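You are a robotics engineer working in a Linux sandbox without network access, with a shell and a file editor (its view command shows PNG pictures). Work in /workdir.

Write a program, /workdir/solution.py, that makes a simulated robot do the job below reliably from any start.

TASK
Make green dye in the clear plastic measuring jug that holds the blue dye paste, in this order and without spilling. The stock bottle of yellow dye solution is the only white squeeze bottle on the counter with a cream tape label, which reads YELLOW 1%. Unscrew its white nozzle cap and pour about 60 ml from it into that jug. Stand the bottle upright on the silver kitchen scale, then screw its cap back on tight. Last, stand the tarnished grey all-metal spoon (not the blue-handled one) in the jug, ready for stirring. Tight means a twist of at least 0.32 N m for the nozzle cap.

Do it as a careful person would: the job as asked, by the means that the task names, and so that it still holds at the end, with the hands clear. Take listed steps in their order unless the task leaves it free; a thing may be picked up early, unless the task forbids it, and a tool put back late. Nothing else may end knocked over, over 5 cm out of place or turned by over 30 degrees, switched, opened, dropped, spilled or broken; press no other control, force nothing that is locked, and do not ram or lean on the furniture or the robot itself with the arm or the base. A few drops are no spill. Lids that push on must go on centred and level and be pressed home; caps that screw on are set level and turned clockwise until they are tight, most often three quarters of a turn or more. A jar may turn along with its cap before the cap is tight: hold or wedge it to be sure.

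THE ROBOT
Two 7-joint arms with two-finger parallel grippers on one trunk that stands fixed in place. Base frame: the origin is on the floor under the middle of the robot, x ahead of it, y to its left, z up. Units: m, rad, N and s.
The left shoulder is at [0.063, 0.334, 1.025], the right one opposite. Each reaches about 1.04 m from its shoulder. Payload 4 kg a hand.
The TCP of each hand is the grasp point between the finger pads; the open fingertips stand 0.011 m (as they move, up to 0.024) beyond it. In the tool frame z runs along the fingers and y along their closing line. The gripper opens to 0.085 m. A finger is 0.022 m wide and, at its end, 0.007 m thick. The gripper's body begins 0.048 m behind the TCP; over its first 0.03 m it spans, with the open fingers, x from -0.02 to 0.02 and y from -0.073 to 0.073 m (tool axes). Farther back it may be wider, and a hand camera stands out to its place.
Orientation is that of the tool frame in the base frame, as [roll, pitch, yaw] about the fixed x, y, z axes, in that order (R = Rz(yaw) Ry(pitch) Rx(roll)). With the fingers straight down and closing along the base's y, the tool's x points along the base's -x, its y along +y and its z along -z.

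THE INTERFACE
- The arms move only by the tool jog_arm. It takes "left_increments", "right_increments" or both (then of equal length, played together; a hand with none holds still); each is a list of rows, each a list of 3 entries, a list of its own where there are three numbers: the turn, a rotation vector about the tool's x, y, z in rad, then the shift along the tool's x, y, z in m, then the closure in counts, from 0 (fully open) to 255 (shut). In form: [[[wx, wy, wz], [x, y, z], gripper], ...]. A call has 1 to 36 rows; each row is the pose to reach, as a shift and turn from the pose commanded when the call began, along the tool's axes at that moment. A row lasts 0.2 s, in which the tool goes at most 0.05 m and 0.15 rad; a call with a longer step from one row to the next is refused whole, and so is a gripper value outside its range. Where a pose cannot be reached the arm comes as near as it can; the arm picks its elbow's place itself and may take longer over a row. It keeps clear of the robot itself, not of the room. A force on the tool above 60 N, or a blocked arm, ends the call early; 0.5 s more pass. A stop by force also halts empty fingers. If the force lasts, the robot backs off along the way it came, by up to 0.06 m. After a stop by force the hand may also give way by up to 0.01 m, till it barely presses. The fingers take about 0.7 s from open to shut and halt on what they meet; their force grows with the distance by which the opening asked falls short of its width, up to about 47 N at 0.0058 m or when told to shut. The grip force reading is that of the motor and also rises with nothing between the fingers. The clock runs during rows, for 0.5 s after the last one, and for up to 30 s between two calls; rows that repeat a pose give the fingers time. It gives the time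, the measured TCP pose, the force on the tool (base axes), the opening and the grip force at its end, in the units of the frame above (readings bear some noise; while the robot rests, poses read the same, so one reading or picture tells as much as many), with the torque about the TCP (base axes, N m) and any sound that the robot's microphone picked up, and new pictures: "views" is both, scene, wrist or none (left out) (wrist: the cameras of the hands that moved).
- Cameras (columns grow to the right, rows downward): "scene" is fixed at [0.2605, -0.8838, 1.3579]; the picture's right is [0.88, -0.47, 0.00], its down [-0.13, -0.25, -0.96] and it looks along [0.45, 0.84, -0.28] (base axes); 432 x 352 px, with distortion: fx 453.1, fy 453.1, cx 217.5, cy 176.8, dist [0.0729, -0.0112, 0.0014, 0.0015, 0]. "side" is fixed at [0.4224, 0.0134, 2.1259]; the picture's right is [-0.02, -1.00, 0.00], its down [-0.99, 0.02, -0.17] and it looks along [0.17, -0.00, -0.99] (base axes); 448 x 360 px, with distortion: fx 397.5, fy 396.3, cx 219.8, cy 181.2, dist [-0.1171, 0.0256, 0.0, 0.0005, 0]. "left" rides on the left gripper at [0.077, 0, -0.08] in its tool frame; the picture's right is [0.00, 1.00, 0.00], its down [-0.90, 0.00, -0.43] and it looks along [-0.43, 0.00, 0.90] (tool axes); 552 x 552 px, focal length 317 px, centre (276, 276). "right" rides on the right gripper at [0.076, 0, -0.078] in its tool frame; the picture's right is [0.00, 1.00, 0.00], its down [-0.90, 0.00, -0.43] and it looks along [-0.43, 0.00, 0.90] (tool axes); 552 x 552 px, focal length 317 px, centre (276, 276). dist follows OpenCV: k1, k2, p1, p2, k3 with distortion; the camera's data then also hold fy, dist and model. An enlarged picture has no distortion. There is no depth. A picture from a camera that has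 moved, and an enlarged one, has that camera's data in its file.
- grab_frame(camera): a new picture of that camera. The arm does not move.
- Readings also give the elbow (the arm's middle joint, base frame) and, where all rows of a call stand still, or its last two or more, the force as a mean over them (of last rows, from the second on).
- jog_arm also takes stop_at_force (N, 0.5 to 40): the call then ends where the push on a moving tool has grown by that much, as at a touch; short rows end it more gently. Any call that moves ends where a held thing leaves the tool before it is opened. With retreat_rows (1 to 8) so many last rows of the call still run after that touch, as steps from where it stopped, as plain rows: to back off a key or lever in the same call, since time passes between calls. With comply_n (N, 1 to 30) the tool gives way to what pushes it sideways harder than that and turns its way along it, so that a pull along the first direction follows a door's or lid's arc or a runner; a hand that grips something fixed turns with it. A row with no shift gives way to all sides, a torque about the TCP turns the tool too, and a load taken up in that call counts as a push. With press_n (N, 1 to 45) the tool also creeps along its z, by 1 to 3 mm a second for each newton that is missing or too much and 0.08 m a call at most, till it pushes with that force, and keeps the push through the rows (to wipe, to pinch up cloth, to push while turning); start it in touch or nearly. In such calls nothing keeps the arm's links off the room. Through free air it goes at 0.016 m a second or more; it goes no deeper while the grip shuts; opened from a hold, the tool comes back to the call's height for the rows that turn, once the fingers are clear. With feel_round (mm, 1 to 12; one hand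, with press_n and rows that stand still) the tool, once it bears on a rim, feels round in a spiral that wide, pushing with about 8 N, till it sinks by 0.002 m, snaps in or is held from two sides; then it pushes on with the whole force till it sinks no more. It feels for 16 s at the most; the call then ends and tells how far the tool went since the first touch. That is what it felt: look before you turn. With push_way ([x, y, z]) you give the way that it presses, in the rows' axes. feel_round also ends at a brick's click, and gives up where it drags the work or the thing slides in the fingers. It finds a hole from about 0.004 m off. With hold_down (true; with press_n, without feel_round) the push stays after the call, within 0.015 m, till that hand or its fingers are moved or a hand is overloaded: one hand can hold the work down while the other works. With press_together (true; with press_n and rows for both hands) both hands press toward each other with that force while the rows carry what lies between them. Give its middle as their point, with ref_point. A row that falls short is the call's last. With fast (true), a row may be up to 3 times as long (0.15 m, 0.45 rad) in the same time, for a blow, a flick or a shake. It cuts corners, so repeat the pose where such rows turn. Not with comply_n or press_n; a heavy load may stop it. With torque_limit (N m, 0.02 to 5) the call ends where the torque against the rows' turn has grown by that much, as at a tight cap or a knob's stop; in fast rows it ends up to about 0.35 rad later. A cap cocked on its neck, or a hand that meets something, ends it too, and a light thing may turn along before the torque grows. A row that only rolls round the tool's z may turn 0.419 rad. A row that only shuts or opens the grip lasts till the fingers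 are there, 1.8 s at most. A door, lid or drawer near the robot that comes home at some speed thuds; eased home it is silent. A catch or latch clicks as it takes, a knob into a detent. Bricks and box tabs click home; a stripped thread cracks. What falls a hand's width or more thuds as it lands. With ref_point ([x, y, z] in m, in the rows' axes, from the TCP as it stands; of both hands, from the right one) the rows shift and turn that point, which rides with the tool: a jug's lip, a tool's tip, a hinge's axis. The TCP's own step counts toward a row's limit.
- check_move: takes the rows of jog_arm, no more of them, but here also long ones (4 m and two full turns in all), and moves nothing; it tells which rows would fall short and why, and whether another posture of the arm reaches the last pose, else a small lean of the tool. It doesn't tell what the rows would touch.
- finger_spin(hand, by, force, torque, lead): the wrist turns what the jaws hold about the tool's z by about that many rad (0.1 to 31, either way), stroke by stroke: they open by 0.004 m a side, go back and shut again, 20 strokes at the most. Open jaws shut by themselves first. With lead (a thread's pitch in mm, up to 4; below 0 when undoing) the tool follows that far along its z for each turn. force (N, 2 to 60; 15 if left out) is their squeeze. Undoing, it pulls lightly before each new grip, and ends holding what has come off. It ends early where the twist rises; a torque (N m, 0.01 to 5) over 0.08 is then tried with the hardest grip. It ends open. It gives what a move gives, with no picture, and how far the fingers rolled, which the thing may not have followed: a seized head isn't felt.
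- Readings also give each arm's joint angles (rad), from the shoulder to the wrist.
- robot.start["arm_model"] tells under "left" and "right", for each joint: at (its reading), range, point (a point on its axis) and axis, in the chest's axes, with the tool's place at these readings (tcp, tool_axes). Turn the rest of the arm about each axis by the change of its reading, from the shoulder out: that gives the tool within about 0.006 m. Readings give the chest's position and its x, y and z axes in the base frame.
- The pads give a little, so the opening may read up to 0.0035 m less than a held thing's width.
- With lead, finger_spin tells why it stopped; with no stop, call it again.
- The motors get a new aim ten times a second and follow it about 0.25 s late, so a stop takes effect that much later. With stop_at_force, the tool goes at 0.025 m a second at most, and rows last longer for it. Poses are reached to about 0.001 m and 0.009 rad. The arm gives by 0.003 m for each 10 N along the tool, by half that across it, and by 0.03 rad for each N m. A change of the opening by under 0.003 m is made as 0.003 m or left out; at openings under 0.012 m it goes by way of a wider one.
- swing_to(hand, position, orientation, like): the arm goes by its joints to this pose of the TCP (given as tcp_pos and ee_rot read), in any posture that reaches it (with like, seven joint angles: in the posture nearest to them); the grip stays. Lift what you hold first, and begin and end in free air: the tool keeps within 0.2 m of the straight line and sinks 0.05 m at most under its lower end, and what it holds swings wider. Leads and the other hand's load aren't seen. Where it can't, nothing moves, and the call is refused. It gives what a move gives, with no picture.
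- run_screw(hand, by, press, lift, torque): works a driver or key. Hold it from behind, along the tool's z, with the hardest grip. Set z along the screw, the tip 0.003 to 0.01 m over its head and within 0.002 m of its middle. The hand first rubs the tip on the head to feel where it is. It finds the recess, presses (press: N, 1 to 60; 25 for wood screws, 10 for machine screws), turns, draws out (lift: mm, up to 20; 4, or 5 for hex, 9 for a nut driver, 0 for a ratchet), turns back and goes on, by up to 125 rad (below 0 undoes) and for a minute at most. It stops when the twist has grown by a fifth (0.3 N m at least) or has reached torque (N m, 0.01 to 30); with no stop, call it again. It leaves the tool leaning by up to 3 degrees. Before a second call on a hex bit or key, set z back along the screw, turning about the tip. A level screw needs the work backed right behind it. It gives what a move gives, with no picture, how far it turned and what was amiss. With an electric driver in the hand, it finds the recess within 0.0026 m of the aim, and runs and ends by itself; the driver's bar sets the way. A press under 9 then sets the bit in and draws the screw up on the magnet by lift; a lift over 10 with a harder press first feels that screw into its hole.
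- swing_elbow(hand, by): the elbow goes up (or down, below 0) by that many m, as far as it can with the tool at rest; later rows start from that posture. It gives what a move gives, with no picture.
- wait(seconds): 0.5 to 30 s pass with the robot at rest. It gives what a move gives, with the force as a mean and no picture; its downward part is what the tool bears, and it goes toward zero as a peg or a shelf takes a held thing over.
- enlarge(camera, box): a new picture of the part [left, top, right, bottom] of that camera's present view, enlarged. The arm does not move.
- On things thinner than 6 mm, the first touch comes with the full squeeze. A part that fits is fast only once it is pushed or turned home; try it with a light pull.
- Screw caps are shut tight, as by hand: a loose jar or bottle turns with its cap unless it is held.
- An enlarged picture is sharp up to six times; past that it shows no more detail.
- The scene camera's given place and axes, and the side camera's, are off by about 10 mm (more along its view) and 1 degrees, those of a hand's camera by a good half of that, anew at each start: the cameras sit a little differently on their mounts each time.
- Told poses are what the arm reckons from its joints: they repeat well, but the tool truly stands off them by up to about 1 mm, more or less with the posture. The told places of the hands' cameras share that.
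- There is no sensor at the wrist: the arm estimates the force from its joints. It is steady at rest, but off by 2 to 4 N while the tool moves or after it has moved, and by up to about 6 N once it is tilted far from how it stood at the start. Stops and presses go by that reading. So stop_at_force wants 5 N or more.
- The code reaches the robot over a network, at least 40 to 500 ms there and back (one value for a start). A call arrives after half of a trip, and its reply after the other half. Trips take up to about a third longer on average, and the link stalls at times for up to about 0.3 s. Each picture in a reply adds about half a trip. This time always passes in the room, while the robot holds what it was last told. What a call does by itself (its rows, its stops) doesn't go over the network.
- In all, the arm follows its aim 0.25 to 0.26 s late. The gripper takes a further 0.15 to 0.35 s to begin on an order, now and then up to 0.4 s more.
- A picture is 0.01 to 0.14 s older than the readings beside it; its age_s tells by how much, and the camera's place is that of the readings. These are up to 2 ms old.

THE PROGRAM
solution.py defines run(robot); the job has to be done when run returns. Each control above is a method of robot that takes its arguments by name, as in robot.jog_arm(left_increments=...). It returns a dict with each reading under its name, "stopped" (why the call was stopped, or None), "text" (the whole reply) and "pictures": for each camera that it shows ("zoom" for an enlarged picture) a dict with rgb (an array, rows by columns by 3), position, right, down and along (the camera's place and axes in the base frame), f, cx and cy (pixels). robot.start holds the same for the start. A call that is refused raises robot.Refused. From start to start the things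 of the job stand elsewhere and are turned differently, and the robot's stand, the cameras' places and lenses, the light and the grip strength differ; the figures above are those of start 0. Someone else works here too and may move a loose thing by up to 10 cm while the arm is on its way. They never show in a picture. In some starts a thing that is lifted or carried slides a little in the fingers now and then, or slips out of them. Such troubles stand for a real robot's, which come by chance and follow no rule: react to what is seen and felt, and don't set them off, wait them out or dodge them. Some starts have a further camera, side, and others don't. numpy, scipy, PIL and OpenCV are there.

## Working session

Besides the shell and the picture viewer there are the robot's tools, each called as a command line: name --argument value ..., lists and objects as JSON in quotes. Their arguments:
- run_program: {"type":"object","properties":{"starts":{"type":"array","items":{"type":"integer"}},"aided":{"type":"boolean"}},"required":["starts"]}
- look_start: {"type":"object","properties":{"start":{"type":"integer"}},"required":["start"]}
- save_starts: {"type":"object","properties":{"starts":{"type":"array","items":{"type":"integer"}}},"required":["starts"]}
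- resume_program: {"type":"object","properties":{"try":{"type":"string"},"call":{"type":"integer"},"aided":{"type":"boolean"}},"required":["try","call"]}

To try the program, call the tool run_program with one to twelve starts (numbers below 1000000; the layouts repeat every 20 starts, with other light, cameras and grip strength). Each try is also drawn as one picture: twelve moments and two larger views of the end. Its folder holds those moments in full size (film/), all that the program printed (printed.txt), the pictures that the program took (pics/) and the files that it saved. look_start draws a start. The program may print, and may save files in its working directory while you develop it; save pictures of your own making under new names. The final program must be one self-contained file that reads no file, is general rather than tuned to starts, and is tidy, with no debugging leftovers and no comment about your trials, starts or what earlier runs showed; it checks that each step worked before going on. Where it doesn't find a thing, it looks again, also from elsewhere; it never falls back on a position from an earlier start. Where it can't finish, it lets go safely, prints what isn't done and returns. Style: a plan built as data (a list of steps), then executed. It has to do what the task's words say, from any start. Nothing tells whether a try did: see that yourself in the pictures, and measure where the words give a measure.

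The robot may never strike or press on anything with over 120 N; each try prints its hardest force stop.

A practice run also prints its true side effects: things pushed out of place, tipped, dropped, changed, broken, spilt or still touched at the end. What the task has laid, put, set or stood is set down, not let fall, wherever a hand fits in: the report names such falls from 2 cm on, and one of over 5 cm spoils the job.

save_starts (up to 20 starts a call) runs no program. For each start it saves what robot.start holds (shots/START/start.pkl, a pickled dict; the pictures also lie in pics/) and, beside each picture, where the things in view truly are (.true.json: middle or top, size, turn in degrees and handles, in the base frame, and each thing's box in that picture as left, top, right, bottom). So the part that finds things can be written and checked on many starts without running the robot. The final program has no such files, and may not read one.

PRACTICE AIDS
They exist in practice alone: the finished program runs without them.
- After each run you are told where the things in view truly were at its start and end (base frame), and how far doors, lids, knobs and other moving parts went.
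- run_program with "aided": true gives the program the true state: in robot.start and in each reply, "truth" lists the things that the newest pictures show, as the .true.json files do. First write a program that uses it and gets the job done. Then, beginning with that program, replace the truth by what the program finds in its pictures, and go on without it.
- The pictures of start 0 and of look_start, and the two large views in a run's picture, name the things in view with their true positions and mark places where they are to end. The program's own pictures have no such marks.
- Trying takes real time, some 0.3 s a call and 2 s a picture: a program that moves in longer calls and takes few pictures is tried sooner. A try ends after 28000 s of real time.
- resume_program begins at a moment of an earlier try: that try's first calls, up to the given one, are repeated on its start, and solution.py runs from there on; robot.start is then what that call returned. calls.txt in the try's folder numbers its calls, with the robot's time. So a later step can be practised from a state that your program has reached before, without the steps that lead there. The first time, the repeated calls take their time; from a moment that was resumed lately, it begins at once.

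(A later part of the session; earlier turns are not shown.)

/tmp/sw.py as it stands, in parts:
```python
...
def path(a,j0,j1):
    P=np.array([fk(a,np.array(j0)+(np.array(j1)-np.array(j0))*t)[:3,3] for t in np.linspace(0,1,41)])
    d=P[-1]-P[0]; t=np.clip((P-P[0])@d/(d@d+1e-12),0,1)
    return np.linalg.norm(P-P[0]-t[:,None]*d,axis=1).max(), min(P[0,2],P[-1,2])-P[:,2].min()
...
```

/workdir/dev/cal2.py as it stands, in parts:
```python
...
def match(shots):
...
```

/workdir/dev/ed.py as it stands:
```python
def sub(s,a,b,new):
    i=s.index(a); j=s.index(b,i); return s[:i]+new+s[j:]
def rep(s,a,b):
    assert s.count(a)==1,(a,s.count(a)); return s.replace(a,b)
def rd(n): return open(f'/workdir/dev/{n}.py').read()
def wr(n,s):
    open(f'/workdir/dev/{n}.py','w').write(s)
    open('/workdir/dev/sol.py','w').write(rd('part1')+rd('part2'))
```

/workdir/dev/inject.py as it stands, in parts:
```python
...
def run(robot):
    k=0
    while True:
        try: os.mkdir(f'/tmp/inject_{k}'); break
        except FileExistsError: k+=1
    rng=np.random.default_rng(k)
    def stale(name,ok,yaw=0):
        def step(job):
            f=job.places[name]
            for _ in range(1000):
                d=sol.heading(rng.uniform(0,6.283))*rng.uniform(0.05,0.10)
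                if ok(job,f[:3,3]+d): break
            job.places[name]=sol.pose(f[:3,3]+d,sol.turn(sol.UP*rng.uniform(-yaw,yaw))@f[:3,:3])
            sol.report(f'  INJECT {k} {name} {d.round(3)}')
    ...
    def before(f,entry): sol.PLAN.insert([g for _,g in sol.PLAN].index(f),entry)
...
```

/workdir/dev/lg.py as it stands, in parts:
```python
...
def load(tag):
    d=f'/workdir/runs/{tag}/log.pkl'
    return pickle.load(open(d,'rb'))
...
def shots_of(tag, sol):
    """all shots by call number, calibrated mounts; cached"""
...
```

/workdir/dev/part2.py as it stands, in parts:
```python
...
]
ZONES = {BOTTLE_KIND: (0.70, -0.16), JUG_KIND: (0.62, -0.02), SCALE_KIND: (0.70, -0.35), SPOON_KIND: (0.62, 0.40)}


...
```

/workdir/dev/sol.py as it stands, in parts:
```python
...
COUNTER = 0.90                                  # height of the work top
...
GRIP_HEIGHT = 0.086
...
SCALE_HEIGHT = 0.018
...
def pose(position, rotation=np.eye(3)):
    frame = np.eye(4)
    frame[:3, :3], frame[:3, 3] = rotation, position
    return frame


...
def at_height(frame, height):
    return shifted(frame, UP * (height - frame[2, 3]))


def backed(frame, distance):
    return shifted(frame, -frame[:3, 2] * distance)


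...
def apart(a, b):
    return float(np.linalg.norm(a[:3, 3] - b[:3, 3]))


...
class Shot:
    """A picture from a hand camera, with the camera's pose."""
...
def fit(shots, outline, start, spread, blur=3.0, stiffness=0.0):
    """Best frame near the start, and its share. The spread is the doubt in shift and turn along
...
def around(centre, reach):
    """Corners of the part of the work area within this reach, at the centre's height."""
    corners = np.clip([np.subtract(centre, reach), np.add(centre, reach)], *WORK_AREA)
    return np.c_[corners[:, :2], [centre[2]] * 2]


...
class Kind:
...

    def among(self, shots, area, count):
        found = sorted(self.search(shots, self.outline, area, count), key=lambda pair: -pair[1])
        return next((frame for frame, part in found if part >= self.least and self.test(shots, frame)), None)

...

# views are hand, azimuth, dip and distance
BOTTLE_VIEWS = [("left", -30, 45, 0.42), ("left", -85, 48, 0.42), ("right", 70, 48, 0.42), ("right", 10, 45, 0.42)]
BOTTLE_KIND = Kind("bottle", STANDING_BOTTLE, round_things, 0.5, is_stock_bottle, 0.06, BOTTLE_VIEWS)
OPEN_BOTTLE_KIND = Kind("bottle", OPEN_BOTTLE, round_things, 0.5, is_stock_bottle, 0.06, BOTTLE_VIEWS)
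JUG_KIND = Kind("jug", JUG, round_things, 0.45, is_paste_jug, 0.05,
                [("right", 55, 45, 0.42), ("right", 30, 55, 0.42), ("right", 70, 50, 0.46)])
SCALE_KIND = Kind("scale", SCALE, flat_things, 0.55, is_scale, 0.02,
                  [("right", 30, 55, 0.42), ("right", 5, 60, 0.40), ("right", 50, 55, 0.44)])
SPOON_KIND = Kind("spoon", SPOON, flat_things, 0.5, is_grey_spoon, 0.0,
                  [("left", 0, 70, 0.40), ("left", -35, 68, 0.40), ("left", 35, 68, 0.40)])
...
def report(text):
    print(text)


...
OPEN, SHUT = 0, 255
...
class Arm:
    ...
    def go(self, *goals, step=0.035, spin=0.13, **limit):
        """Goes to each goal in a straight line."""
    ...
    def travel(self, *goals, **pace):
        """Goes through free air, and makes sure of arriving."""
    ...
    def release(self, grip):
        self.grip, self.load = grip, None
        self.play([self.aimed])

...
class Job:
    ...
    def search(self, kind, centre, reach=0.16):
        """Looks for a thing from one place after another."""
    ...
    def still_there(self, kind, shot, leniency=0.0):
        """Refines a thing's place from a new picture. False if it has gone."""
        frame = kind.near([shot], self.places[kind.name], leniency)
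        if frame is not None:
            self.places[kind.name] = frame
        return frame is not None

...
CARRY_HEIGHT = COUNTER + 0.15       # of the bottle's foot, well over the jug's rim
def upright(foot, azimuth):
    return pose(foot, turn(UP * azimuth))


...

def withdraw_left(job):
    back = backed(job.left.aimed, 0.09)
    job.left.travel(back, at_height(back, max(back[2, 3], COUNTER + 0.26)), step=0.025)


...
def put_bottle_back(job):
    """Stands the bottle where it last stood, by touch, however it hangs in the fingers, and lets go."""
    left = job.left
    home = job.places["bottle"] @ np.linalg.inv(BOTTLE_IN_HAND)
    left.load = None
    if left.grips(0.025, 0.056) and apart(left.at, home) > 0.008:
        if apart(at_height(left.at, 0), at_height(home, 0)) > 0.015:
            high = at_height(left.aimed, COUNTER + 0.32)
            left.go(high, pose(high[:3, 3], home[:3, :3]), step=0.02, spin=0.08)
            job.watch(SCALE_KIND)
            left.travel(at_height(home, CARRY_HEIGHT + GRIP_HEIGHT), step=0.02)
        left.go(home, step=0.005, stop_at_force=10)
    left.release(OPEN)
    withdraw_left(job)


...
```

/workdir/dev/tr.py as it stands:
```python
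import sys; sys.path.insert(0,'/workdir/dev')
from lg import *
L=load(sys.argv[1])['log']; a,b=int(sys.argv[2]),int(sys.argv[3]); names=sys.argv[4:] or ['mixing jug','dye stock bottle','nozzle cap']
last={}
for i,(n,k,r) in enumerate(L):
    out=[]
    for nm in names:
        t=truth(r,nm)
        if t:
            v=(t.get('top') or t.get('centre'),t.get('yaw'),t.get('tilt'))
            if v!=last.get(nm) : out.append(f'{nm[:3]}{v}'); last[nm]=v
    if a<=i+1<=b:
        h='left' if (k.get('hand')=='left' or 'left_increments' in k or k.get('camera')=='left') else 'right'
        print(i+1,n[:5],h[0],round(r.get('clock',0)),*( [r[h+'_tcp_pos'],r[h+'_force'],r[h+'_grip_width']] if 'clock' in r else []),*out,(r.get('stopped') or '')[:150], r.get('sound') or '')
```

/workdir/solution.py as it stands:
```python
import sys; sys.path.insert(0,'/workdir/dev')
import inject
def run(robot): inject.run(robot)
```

```bash
cd /workdir; cp dev/final_v21.py solution.py; for s in 44 52; do cat runs/022_start$s/lines.txt | cut -c1-170; python dev/tr.py 022_start$s 21 40 | cut -c1-260; done; echo; grep -n -A22 "INJECT . scale\|INJECT .. scale" runs/022_start53/lines.txt | cut -c1-150; echo; sed -n 1,60p runs/022_start50/lines.txt | cut -c1-150
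```

```text
  0     0 == find the bottle, jug, scale and spoon
 20    57  10 views, 1163 features, mounts [array([ 9.2, -0.2,  8.5]), array([-1.4, -4.2, -0.1])]
 20    57  bottle at [ 0.5895 -0.1538] 0
 20    57  jug at [ 0.5488 -0.0204] -156
 20    57  scale at [ 0.6474 -0.3496] 0
 22    75  spoon at [0.5255 0.5133] -93
 22    75 == stale bottle
 22    75  INJECT 11 bottle [0.051 0.024 0.   ]
 22    75 == take hold of the stock bottle
 22    75  approach 32.5 merit 0.006
 26    92  bottle near [ 0.6179 -0.1407] 0.27
 27    94  left missed by 0.1760 0.009
 28    96  left missed by 0.1096 0.013
 29    97  left missed by 0.0883 0.014
 29    97 == stopped: the left hand cannot reach [ 0.48 -0.23  1.16]
 33   105 == not done: take hold of the stock bottle; unscrew its cap; stale jug; pour 60 ml into the jug; stale scale; stand the bottle on the scale; screw its cap on ti
rss 720 MB cpu 16
21 swing l 75 [0.4624, 0.4005, 1.1672] [-3.7, -2.3, 1.1] 0.0853  
22 grab_ l 0  
23 swing r 80 [0.4457, -0.4666, 1.1531] [0.5, 0.0, -1.5] 0.0853  
24 swing l 90 [0.5537, -0.1849, 1.1366] [-4.5, -6.7, 2.5] 0.0853  
25 jog_a l 92 [0.5533, -0.1845, 0.9864] [-3.9, -5.0, 3.0] 0.0853  
26 grab_ l 0  
27 jog_a l 94 [0.4954, -0.2191, 0.9855] [-1.4, -4.9, 3.2] 0.0853  
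28 jog_a l 96 [0.4889, -0.2222, 1.0515] [-4.9, -6.7, 1.6] 0.0853  
29 jog_a l 97 [0.4862, -0.2223, 1.0728] [-5.5, -5.6, 0.4] 0.0853  
30 jog_a l 98 [0.4862, -0.2223, 1.0726] [-5.5, -5.7, 0.5] 0.0853  
31 jog_a l 104 [0.4802, 0.1002, 1.1809] [-4.9, -7.9, 2.1] 0.0853  
32 jog_a r 104 [0.4457, -0.4664, 1.1532] [0.9, -1.4, -1.2] 0.0853  
33 jog_a r 105 [0.4453, -0.4662, 1.1797] [1.4, -0.7, -1.1] 0.0853  
  0     0 == find the bottle, jug, scale and spoon
 20    55  10 views, 724 features, mounts [array([-0.5,  2.9, -1.8]), array([-2.6, -1.6,  3.8])]
 20    55  bottle at [ 0.6697 -0.1947] 0
 20    55  jug at [ 0.6001 -0.0205] -153
 20    55  scale at [ 0.6974 -0.349 ] 0
 20    55  spoon at [0.6107 0.3769] -90
 20    55 == stale bottle
 20    55  INJECT 2 bottle [0.02  0.049 0.   ]
 20    55 == take hold of the stock bottle
 20    55  approach 27.5 merit 0.017
 24    82  bottle near [ 0.688  -0.1337] 0.23
 25    86  left missed by 0.0250 0.008
 26    88  left missed by 0.0132 0.009
 27    89  left missed by 0.0081 0.015
 27    89 == stopped: the left hand cannot reach [ 0.52 -0.24  1.16]
 31    95 == not done: take hold of the stock bottle; unscrew its cap; stale jug; pour 60 ml into the jug; stale scale; stand the bottle on the scale; screw its cap on ti
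rss 721 MB cpu 13
21 swing r 71 [0.4958, -0.466, 1.1536] [0.0, -0.3, 1.3] 0.0852  
22 swing l 80 [0.5986, -0.1939, 1.1368] [-1.4, 0.2, 2.4] 0.0852  
23 jog_a l 82 [0.5986, -0.193, 0.9861] [-2.2, -0.7, 2.8] 0.0852  
24 grab_ l 0  
25 jog_a l 86 [0.5177, -0.2329, 1.1351] [-2.7, 0.3, 1.0] 0.0852  
26 jog_a l 88 [0.5176, -0.2315, 1.1473] [-1.7, 0.8, 2.1] 0.0852  
27 jog_a l 89 [0.5183, -0.2316, 1.1527] [-2.5, 1.0, 2.7] 0.0852  
28 jog_a l 90 [0.5179, -0.2318, 1.1527] [-2.1, 0.8, 2.3] 0.0852  
29 jog_a l 93 [0.4794, 0.1002, 1.1797] [-3.7, -0.1, 0.5] 0.0852  
30 jog_a r 94 [0.4958, -0.4657, 1.1538] [0.5, -0.6, 0.7] 0.0852  
31 jog_a r 95 [0.4797, -0.4659, 1.1802] [0.9, -0.8, -0.4] 0.0852  

47: 81   217  INJECT 5 scale [-0.036 -0.05   0.   ]
48- 81   217 == stand the bottle on the scale
49- 83   221  scale near [ 0.6612 -0.3497] 0.60
50- 83   221  approach -40.0 merit 0.030
51- 85   222  bottle fits [0.84, 0.84, 0.84, 0.36, 0.36, 0.25, 0.22, 0.19]
52- 85   222  held bottle [-1.1  0.6  0.2] [-0.  -0.7 -0.1]
53- 87   229  bottle fits [0.81, 0.81, 0.82, 0.36, 0.3, 0.24, 0.22, 0.18]
54- 87   229  held bottle [-1.4  0.   1. ] [-0.3 -1.1 -0.9]
55- 88   229  scale near [ 0.6611 -0.3498] 0.57
56- 90   233  bottle fits [0.81, 0.81, 0.81, 0.29, 0.31, 0.25, 0.19, 0.18]
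57- 90   233  held bottle [-1.6 -0.2  0.4] [-0.3 -0.9 -0.7]
58- 92   238  left stopped: stopped in row 7 (left hand): the force on the tool changed by as much as was asked; the commanded pose now lies on the ro
59- 92   238  touched True at 0.2 mm
60- 95   242  bottle fits [0.83, 0.83, 0.82, 0.38, 0.38, 0.28, 0.27, 0.16]
61- 95   242  stands [ 0.6532 -0.3498  0.9183] lean 0.6
62- 98   246  standing bottle 0.65
63- 98   246  held bottle [-0.5  0.1  0.2] [-0.1 -0.7  0. ]
64- 98   246 == screw its cap on tight
65-101   251  held cap [ 0.  -0.1  2.1] [ 0.5 -0.   0. ] 0.97
66-101   251  neck [ 2.3 -2.8  0. ] 0.82
67-103   257  miss [ 0.8  0.1 -0. ] held up [-0.6 -0.5  3.7]
68-105   259  cap gap 4.8 0.91
69-105   259  held up [-0.2 -0.1  3.5]

  0     0 == find the bottle, jug, scale and spoon
 20    59  10 views, 880 features, mounts [array([-1.2, -3.2, -1.3]), array([-3.1, -3.1, 15.4])]
 20    59  bottle at [ 0.66   -0.1056] 0
 20    59  jug at [0.6494 0.0287] -150
 20    59  scale at [ 0.7481 -0.3012] 0
 20    59  spoon at [0.6447 0.4687] -63
 20    59 == stale bottle
 20    59  INJECT 1 bottle [ 0.033 -0.062  0.   ]
 20    59 == take hold of the stock bottle
 20    59  approach -10.0 merit 0.030
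 24    87  bottle near [ 0.6838 -0.1759] 0.24
 27    98  bottle at [ 0.6611 -0.1063] 0
 27    98  approach 7.5 merit 0.018
 31   109  bottle near [ 0.6615 -0.1047] 0.76
 33   111  bottle near [ 0.661  -0.1047] 0.74
 36   116  standing bottle 0.71
 36   116  held bottle [-0.8  0.8 -0.6] [-0.4 -0.3 -0. ]
 36   116 == unscrew its cap
 39   126  cap from above [-0.   0.7  0. ] 0.81
 63   179  held cap [-0.7 -0.8  1.2] [-1.5 -0.3 -0. ] 0.86
 64   181  pull lifts the left hand by 0.0
 66   184  standing bottle 0.76
 66   184  held bottle [-0.9  0.7 -0.9] [-0.4  0.3 -0. ]
 66   184 == stale jug
 66   184  INJECT 1 jug [0.086 0.015 0.   ]
 66   184 == pour 60 ml into the jug
 69   190  bottle fits [0.25, 0.24, 0.25, 0.23, 0.35, 0.29, 0.65, 0.79]
 69   190  held bottle [  0.4   0.5 -42.6] [-0.5 -0.7  2.3]
 70   190  bottle fits [0.8, 0.24, 0.25, 0.26, 0.34, 0.29, 0.59, 0.8]
 70   190  held bottle [  0.4   0.5 -43.1] [-0.5 -0.7  2.3]
 70   190 == stopped: the bottle has slipped
 70   190 == set the bottle down
 71   198  left stopped: stopped in row 24 (left hand): the force on the tool changed by as much as was asked; the commanded pose now lies on the row'
 73   202 == take hold of the stock bottle
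 73   202  approach -10.0 merit 0.030
 77   207  bottle near [ 0.6631 -0.1052] 0.85
 79   209  bottle near [ 0.6627 -0.1052] 0.89
 82   213  standing bottle 0.69
 82   213  held bottle [-1.5  0.7 -0.9] [-0.5  0.3  0. ]
 82   213 == pour 60 ml into the jug
 85   217  bottle fits [0.88, 0.88, 0.88, 0.88, 0.8, 0.29, 0.3, 0.23]
 85   217  held bottle [-1.8  0.2 -1. ] [-0.5  0.3 -0.2]
 87   221  bottle fits [0.86, 0.86, 0.86, 0.86, 0.52, 0.32, 0.33, 0.26]
 87   221  held bottle [-0.9  1.  -1.1] [-0.5  0.2  0.2]
 89   224  jug near [0.7146 0.0215] 0.22
 89   224  jug at [0.6499 0.0288] 60
 91   226  bottle fits [0.86, 0.86, 0.87, 0.88, 0.27, 0.31, 0.3, 0.24]
 91   226  held bottle [-1.   0.5 -0.7] [-0.5  0.   0.4]
 93   228  bottle fits [0.88, 0.88, 0.88, 0.88, 0.28, 0.32, 0.32, 0.25]
 93   228  held bottle [-0.9  0.7 -0.7] [-0.4  0.2  0.1]
 96   233  bottle fits [0.87, 0.87, 0.87, 0.88, 0.23, 0.32, 0.32, 0.27]
 96   233  held bottle [-1.   0.7 -1.1] [-0.4  0.   0.7]
 96   233  level [(170.0, 0.055)] noise 0.0010
 98   238  bottle fits [0.87, 0.87, 0.87, 0.87, 0.81, 0.3, 0.3, 0.15]
 98   238  held bottle [-1.3 -0.2 -1.6] [-0.4 -0.   0.3]
 99   238  jug near [0.6496 0.0283] 0.69
101   248  tilt 84.87 reached 84.90
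104   257  bottle fits [0.86, 0.86, 0.86, 0.87, 0.35, 0.32, 0.32, 0.23]
104   257  held bottle [-1.1  0.7 -1. ] [-0.3  0.3  0.5]
104   257  level [(111.5, 0.047)] noise 0.0011
```

```bash
cd /workdir/dev; python - <<'E'
from ed import *
s=rd('part1')
s=sub(s,'    def among(self, shots, area, count):','\n\n# views are hand','''    def among(self, shots, area, count, least=0.0):
        """The best of the likely places that passes the test, or None."""
        found = sorted(self.search(shots, self.outline, area, count), key=lambda pair: -pair[1])
        return next((frame for frame, part in found if part >= max(least, self.least) and self.test(shots, frame)), None)

    def near(self, shot, before, leniency):
        """The thing's refined frame; None if it has gone from there, or if it fits better somewhere nearby."""
        yaw = 0.04 if self.search is flat_things else 0.0
        frame, part = fit([shot], self.outline, before, [0.003, 0.003, 0, 0, 0, yaw], 4.0)
        report(f"  {self.name} near {frame[:2, 3].round(4)} {part:.2f}")
        if part < self.least - leniency or apart(frame, before) > 0.015:
            return None
        rival = self.among([shot], around(before[:3, 3], 0.14), 4, part + 0.08)
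        return frame if rival is None or apart(rival, frame) < 0.008 else None
''')
wr('part1',s)
s=rd('part2')
s=rep(s,'kind.near([shot], self.places[kind.name], leniency)','kind.near(shot, self.places[kind.name], leniency)')
s=rep(s,'''def withdraw_left(job):
    back = backed(job.left.aimed, 0.09)
    job.left.travel(back, at_height(back, max(back[2, 3], COUNTER + 0.26)), step=0.025)
''','''def withdraw_left(job, distance):
    """Takes the open hand back from the bottle and up, the way it came."""
    back = backed(job.left.aimed, distance)
    job.left.go(back, at_height(back, max(back[2, 3], CARRY_HEIGHT + GRIP_HEIGHT + 0.02)), step=0.025)
    job.left.aimed = job.left.at
''')
s=rep(s,'''        withdraw_left(job)
        job.search(kind, foot)''','''        withdraw_left(job, 0.10 - back)
        job.search(kind, foot)''')
s=rep(s,'''    left.release(OPEN)
    withdraw_left(job)
''','''    left.release(OPEN)
    withdraw_left(job, 0.09)
''')
wr('part2',s)
E
cat > /tmp/near.py <<'E'
import sys,re,time; sys.path.insert(0,'/workdir/dev')
from lg import *
import sol
from sol import *
sol.report=lambda t:None
K={'bottle':BOTTLE_KIND,'jug':JUG_KIND,'scale':SCALE_KIND,'spoon':SPOON_KIND}
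rng=np.random.default_rng(1)
for tag in sys.argv[1:]:
    L,mounts,G=shots_of(tag,sol); lines=load(tag)['lines']; yaw={}
    for l in lines:
        m=re.match(r'\s*(\d+)\s+\d+\s+(\w+) at \[\s*(\S+)\s+(\S+)\s*\] (\S+)',l)
        if m: yaw[m[2]]=radians(float(m[5]))
        m=re.match(r'\s*(\d+)\s+\d+\s+(\w+) near \[\s*(\S+)\s+(\S+)\s*\] (\S+)',l)
        if not m: continue
        c,name=int(m[1]),m[2]; h,p=G[c]; shot=Shot(p,h,mounts[h],name!='spoon'); kind=K[name]
        z=COUNTER+(SCALE_HEIGHT if name=='bottle' and c>100 else 0)
        true=upright([float(m[3]),float(m[4]),z],yaw[name]); len_=0.05 if name=='spoon' else 0
        t=time.process_time(); ok=kind.near(shot,true,len_) is not None; dt=time.process_time()-t
        bad=[]
        for d in [np.array([x,0,0]) for x in (-.08,-.036,-.02,.02,.04)]+[np.array([0,.03,0])]:
            f=kind.near(shot,true@pose(d),len_)
            if f is not None and apart(f,true)>0.005: bad.append((d[:2].tolist(),round(apart(f,true),3)))
        print(tag,c,name,m[5],ok,f'{dt:.1f}s',bad or '',flush=True)
E
(python /tmp/near.py 020_start28 020_start29 > /tmp/n1.txt &  python /tmp/near.py 020_start33 020_start39 > /tmp/n2.txt; wait); cat /tmp/n1.txt /tmp/n2.txt
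```

```text
020_start28 24 bottle 0.60 True 0.1s 
020_start28 26 bottle 0.61 True 0.1s 
020_start28 66 jug 0.69 True 0.1s 
020_start28 72 jug 0.70 True 0.1s 
020_start28 79 scale 0.85 True 1.0s 
020_start28 84 scale 0.74 True 0.9s 
020_start28 130 bottle 0.66 True 0.1s 
020_start28 136 spoon 0.90 True 0.8s 
020_start28 138 spoon 0.74 True 0.8s 
020_start28 145 jug 0.71 True 0.2s 
020_start28 148 jug 0.77 True 0.2s 
020_start29 24 bottle 0.69 True 0.1s 
020_start29 26 bottle 0.68 True 0.1s 
020_start29 66 jug 0.68 True 0.2s 
020_start29 72 jug 0.69 True 0.1s 
020_start29 79 scale 0.88 True 1.0s 
020_start29 84 scale 0.74 True 0.9s 
020_start29 130 bottle 0.71 True 0.1s 
020_start29 136 spoon 0.84 True 0.8s 
020_start29 138 spoon 0.81 True 0.8s 
020_start29 145 jug 0.64 True 0.1s 
020_start29 148 jug 0.76 True 0.1s 
020_start33 24 bottle 0.76 True 0.1s 
020_start33 26 bottle 0.71 True 0.1s 
020_start33 66 jug 0.68 True 0.1s 
020_start33 72 jug 0.67 True 0.1s 
020_start33 79 scale 0.82 True 1.0s 
020_start33 84 scale 0.67 True 0.9s 
020_start33 130 bottle 0.74 True 0.1s 
020_start33 136 spoon 0.74 True 0.8s 
020_start33 138 spoon 0.69 True 0.8s 
020_start33 145 jug 0.66 True 0.2s 
020_start33 148 jug 0.69 True 0.2s 
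020_start39 24 bottle 0.65 True 0.1s 
020_start39 26 bottle 0.69 True 0.1s 
020_start39 66 jug 0.71 True 0.1s 
020_start39 72 jug 0.73 True 0.2s 
020_start39 79 scale 0.87 True 1.0s 
020_start39 84 scale 0.75 True 1.0s 
020_start39 130 bottle 0.73 True 0.1s 
020_start39 136 spoon 0.93 True 0.8s 
020_start39 138 spoon 0.79 True 0.8s 
020_start39 145 jug 0.72 True 0.1s 
020_start39 148 jug 0.79 True 0.2s 
```

```bash
cd /workdir/dev; python - <<'E'
from ed import *
s=rd('part1')
s=rep(s,'''        found = sorted(self.search(shots, self.outline, area, count), key=lambda pair: -pair[1])
        return next((frame for frame, part in found if part >= max(least, self.least) and self.test(shots, frame)), None)
''','''        for frame, part in sorted(self.search(shots, self.outline, area, count), key=lambda pair: -pair[1]):
            if part >= max(least, self.least) and self.test(shots, frame):
                return frame
        return None
''')
wr('part1',s)
s=rd('part2')
s=rep(s,'''ZONES = {BOTTLE_KIND: (0.70, -0.16), JUG_KIND: (0.62, -0.02), SCALE_KIND: (0.70, -0.35), SPOON_KIND: (0.62, 0.40)}
''','''# where the cameras are aimed first, for a thing that the survey has missed
ZONES = {BOTTLE_KIND: (0.70, -0.16), JUG_KIND: (0.62, -0.02), SCALE_KIND: (0.70, -0.35), SPOON_KIND: (0.62, 0.40)}
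''')
wr('part2',s)
E
python build.py; python mock.py final | cut -c1-110; rm -rf /tmp/inject_*; sed -i 's/rng=np.random.default_rng(k)/rng=np.random.default_rng(k+100)/' inject.py; cat > /workdir/solution.py <<'E'
import sys; sys.path.insert(0,'/workdir/dev')
import inject
def run(robot): inject.run(robot)
E
```

```text
unused local is_scale shots
1441 lines
plain 101 |  {'left': [0.48, 0.1, 1.18], 'right': [0.45, -0.47, 1.18]} {'left': 0, 'right': 0}
bottle out 111 | stopped: the bottle ha / set the bottle down / stopped: the bottle is / not done: let go of t
bottle neck 119 | stopped: the bottle ha / set the bottle down / stopped: the bottle is / not done: let go of 
cap 110 | stopped: the cap has s / look for the cap / stopped: the bottle is / not done: let go of th {'left':
cap2 114 | stopped: the cap has s / look for the cap / stopped: the bottle is / not done: let go of th {'left'
spoon 101 | stopped: the bottle is / not done: let go of th {'left': [0.48, 0.1, 1.18], 'right': [0.45, -0.47,
spoon2 101 | stopped: the bottle is / not done: let go of th {'left': [0.48, 0.1, 1.18], 'right': [0.45, -0.47
fail find 3 103 | stopped: the bottle is / not done: let go of th {'left': [0.48, 0.1, 1.18], 'right': [0.45, 
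fail take hold 4 21 | stopped: test / not done: take hold of {'left': [0.48, 0.1, 1.18], 'right': [0.45, -0.47
fail unscrew 6 32 | stopped: test / not done: unscrew its  {'left': [0.48, 0.1, 1.18], 'right': [0.48, -0.25, 
fail pour 8 69 | stopped: test / not done: pour 60 ml i {'left': [0.42, 0.35, 1.25], 'right': [0.48, -0.35, 1.
fail stand the bottle 4 76 | stopped: test / not done: stand the bo {'left': [0.42, 0.35, 1.25], 'right': [0.4
fail screw 2 79 | stopped: test / not done: screw its ca {'left': [0.42, 0.35, 1.25], 'right': [0.48, -0.25, 1
fail screw 12 86 | stopped: test / not done: screw its ca {'left': [0.48, 0.1, 1.18], 'right': [0.48, -0.31, 1
fail stand the spoon 4 101 | stopped: the bottle is / not done: let go of th {'left': [0.48, 0.1, 1.18], 'righ
```

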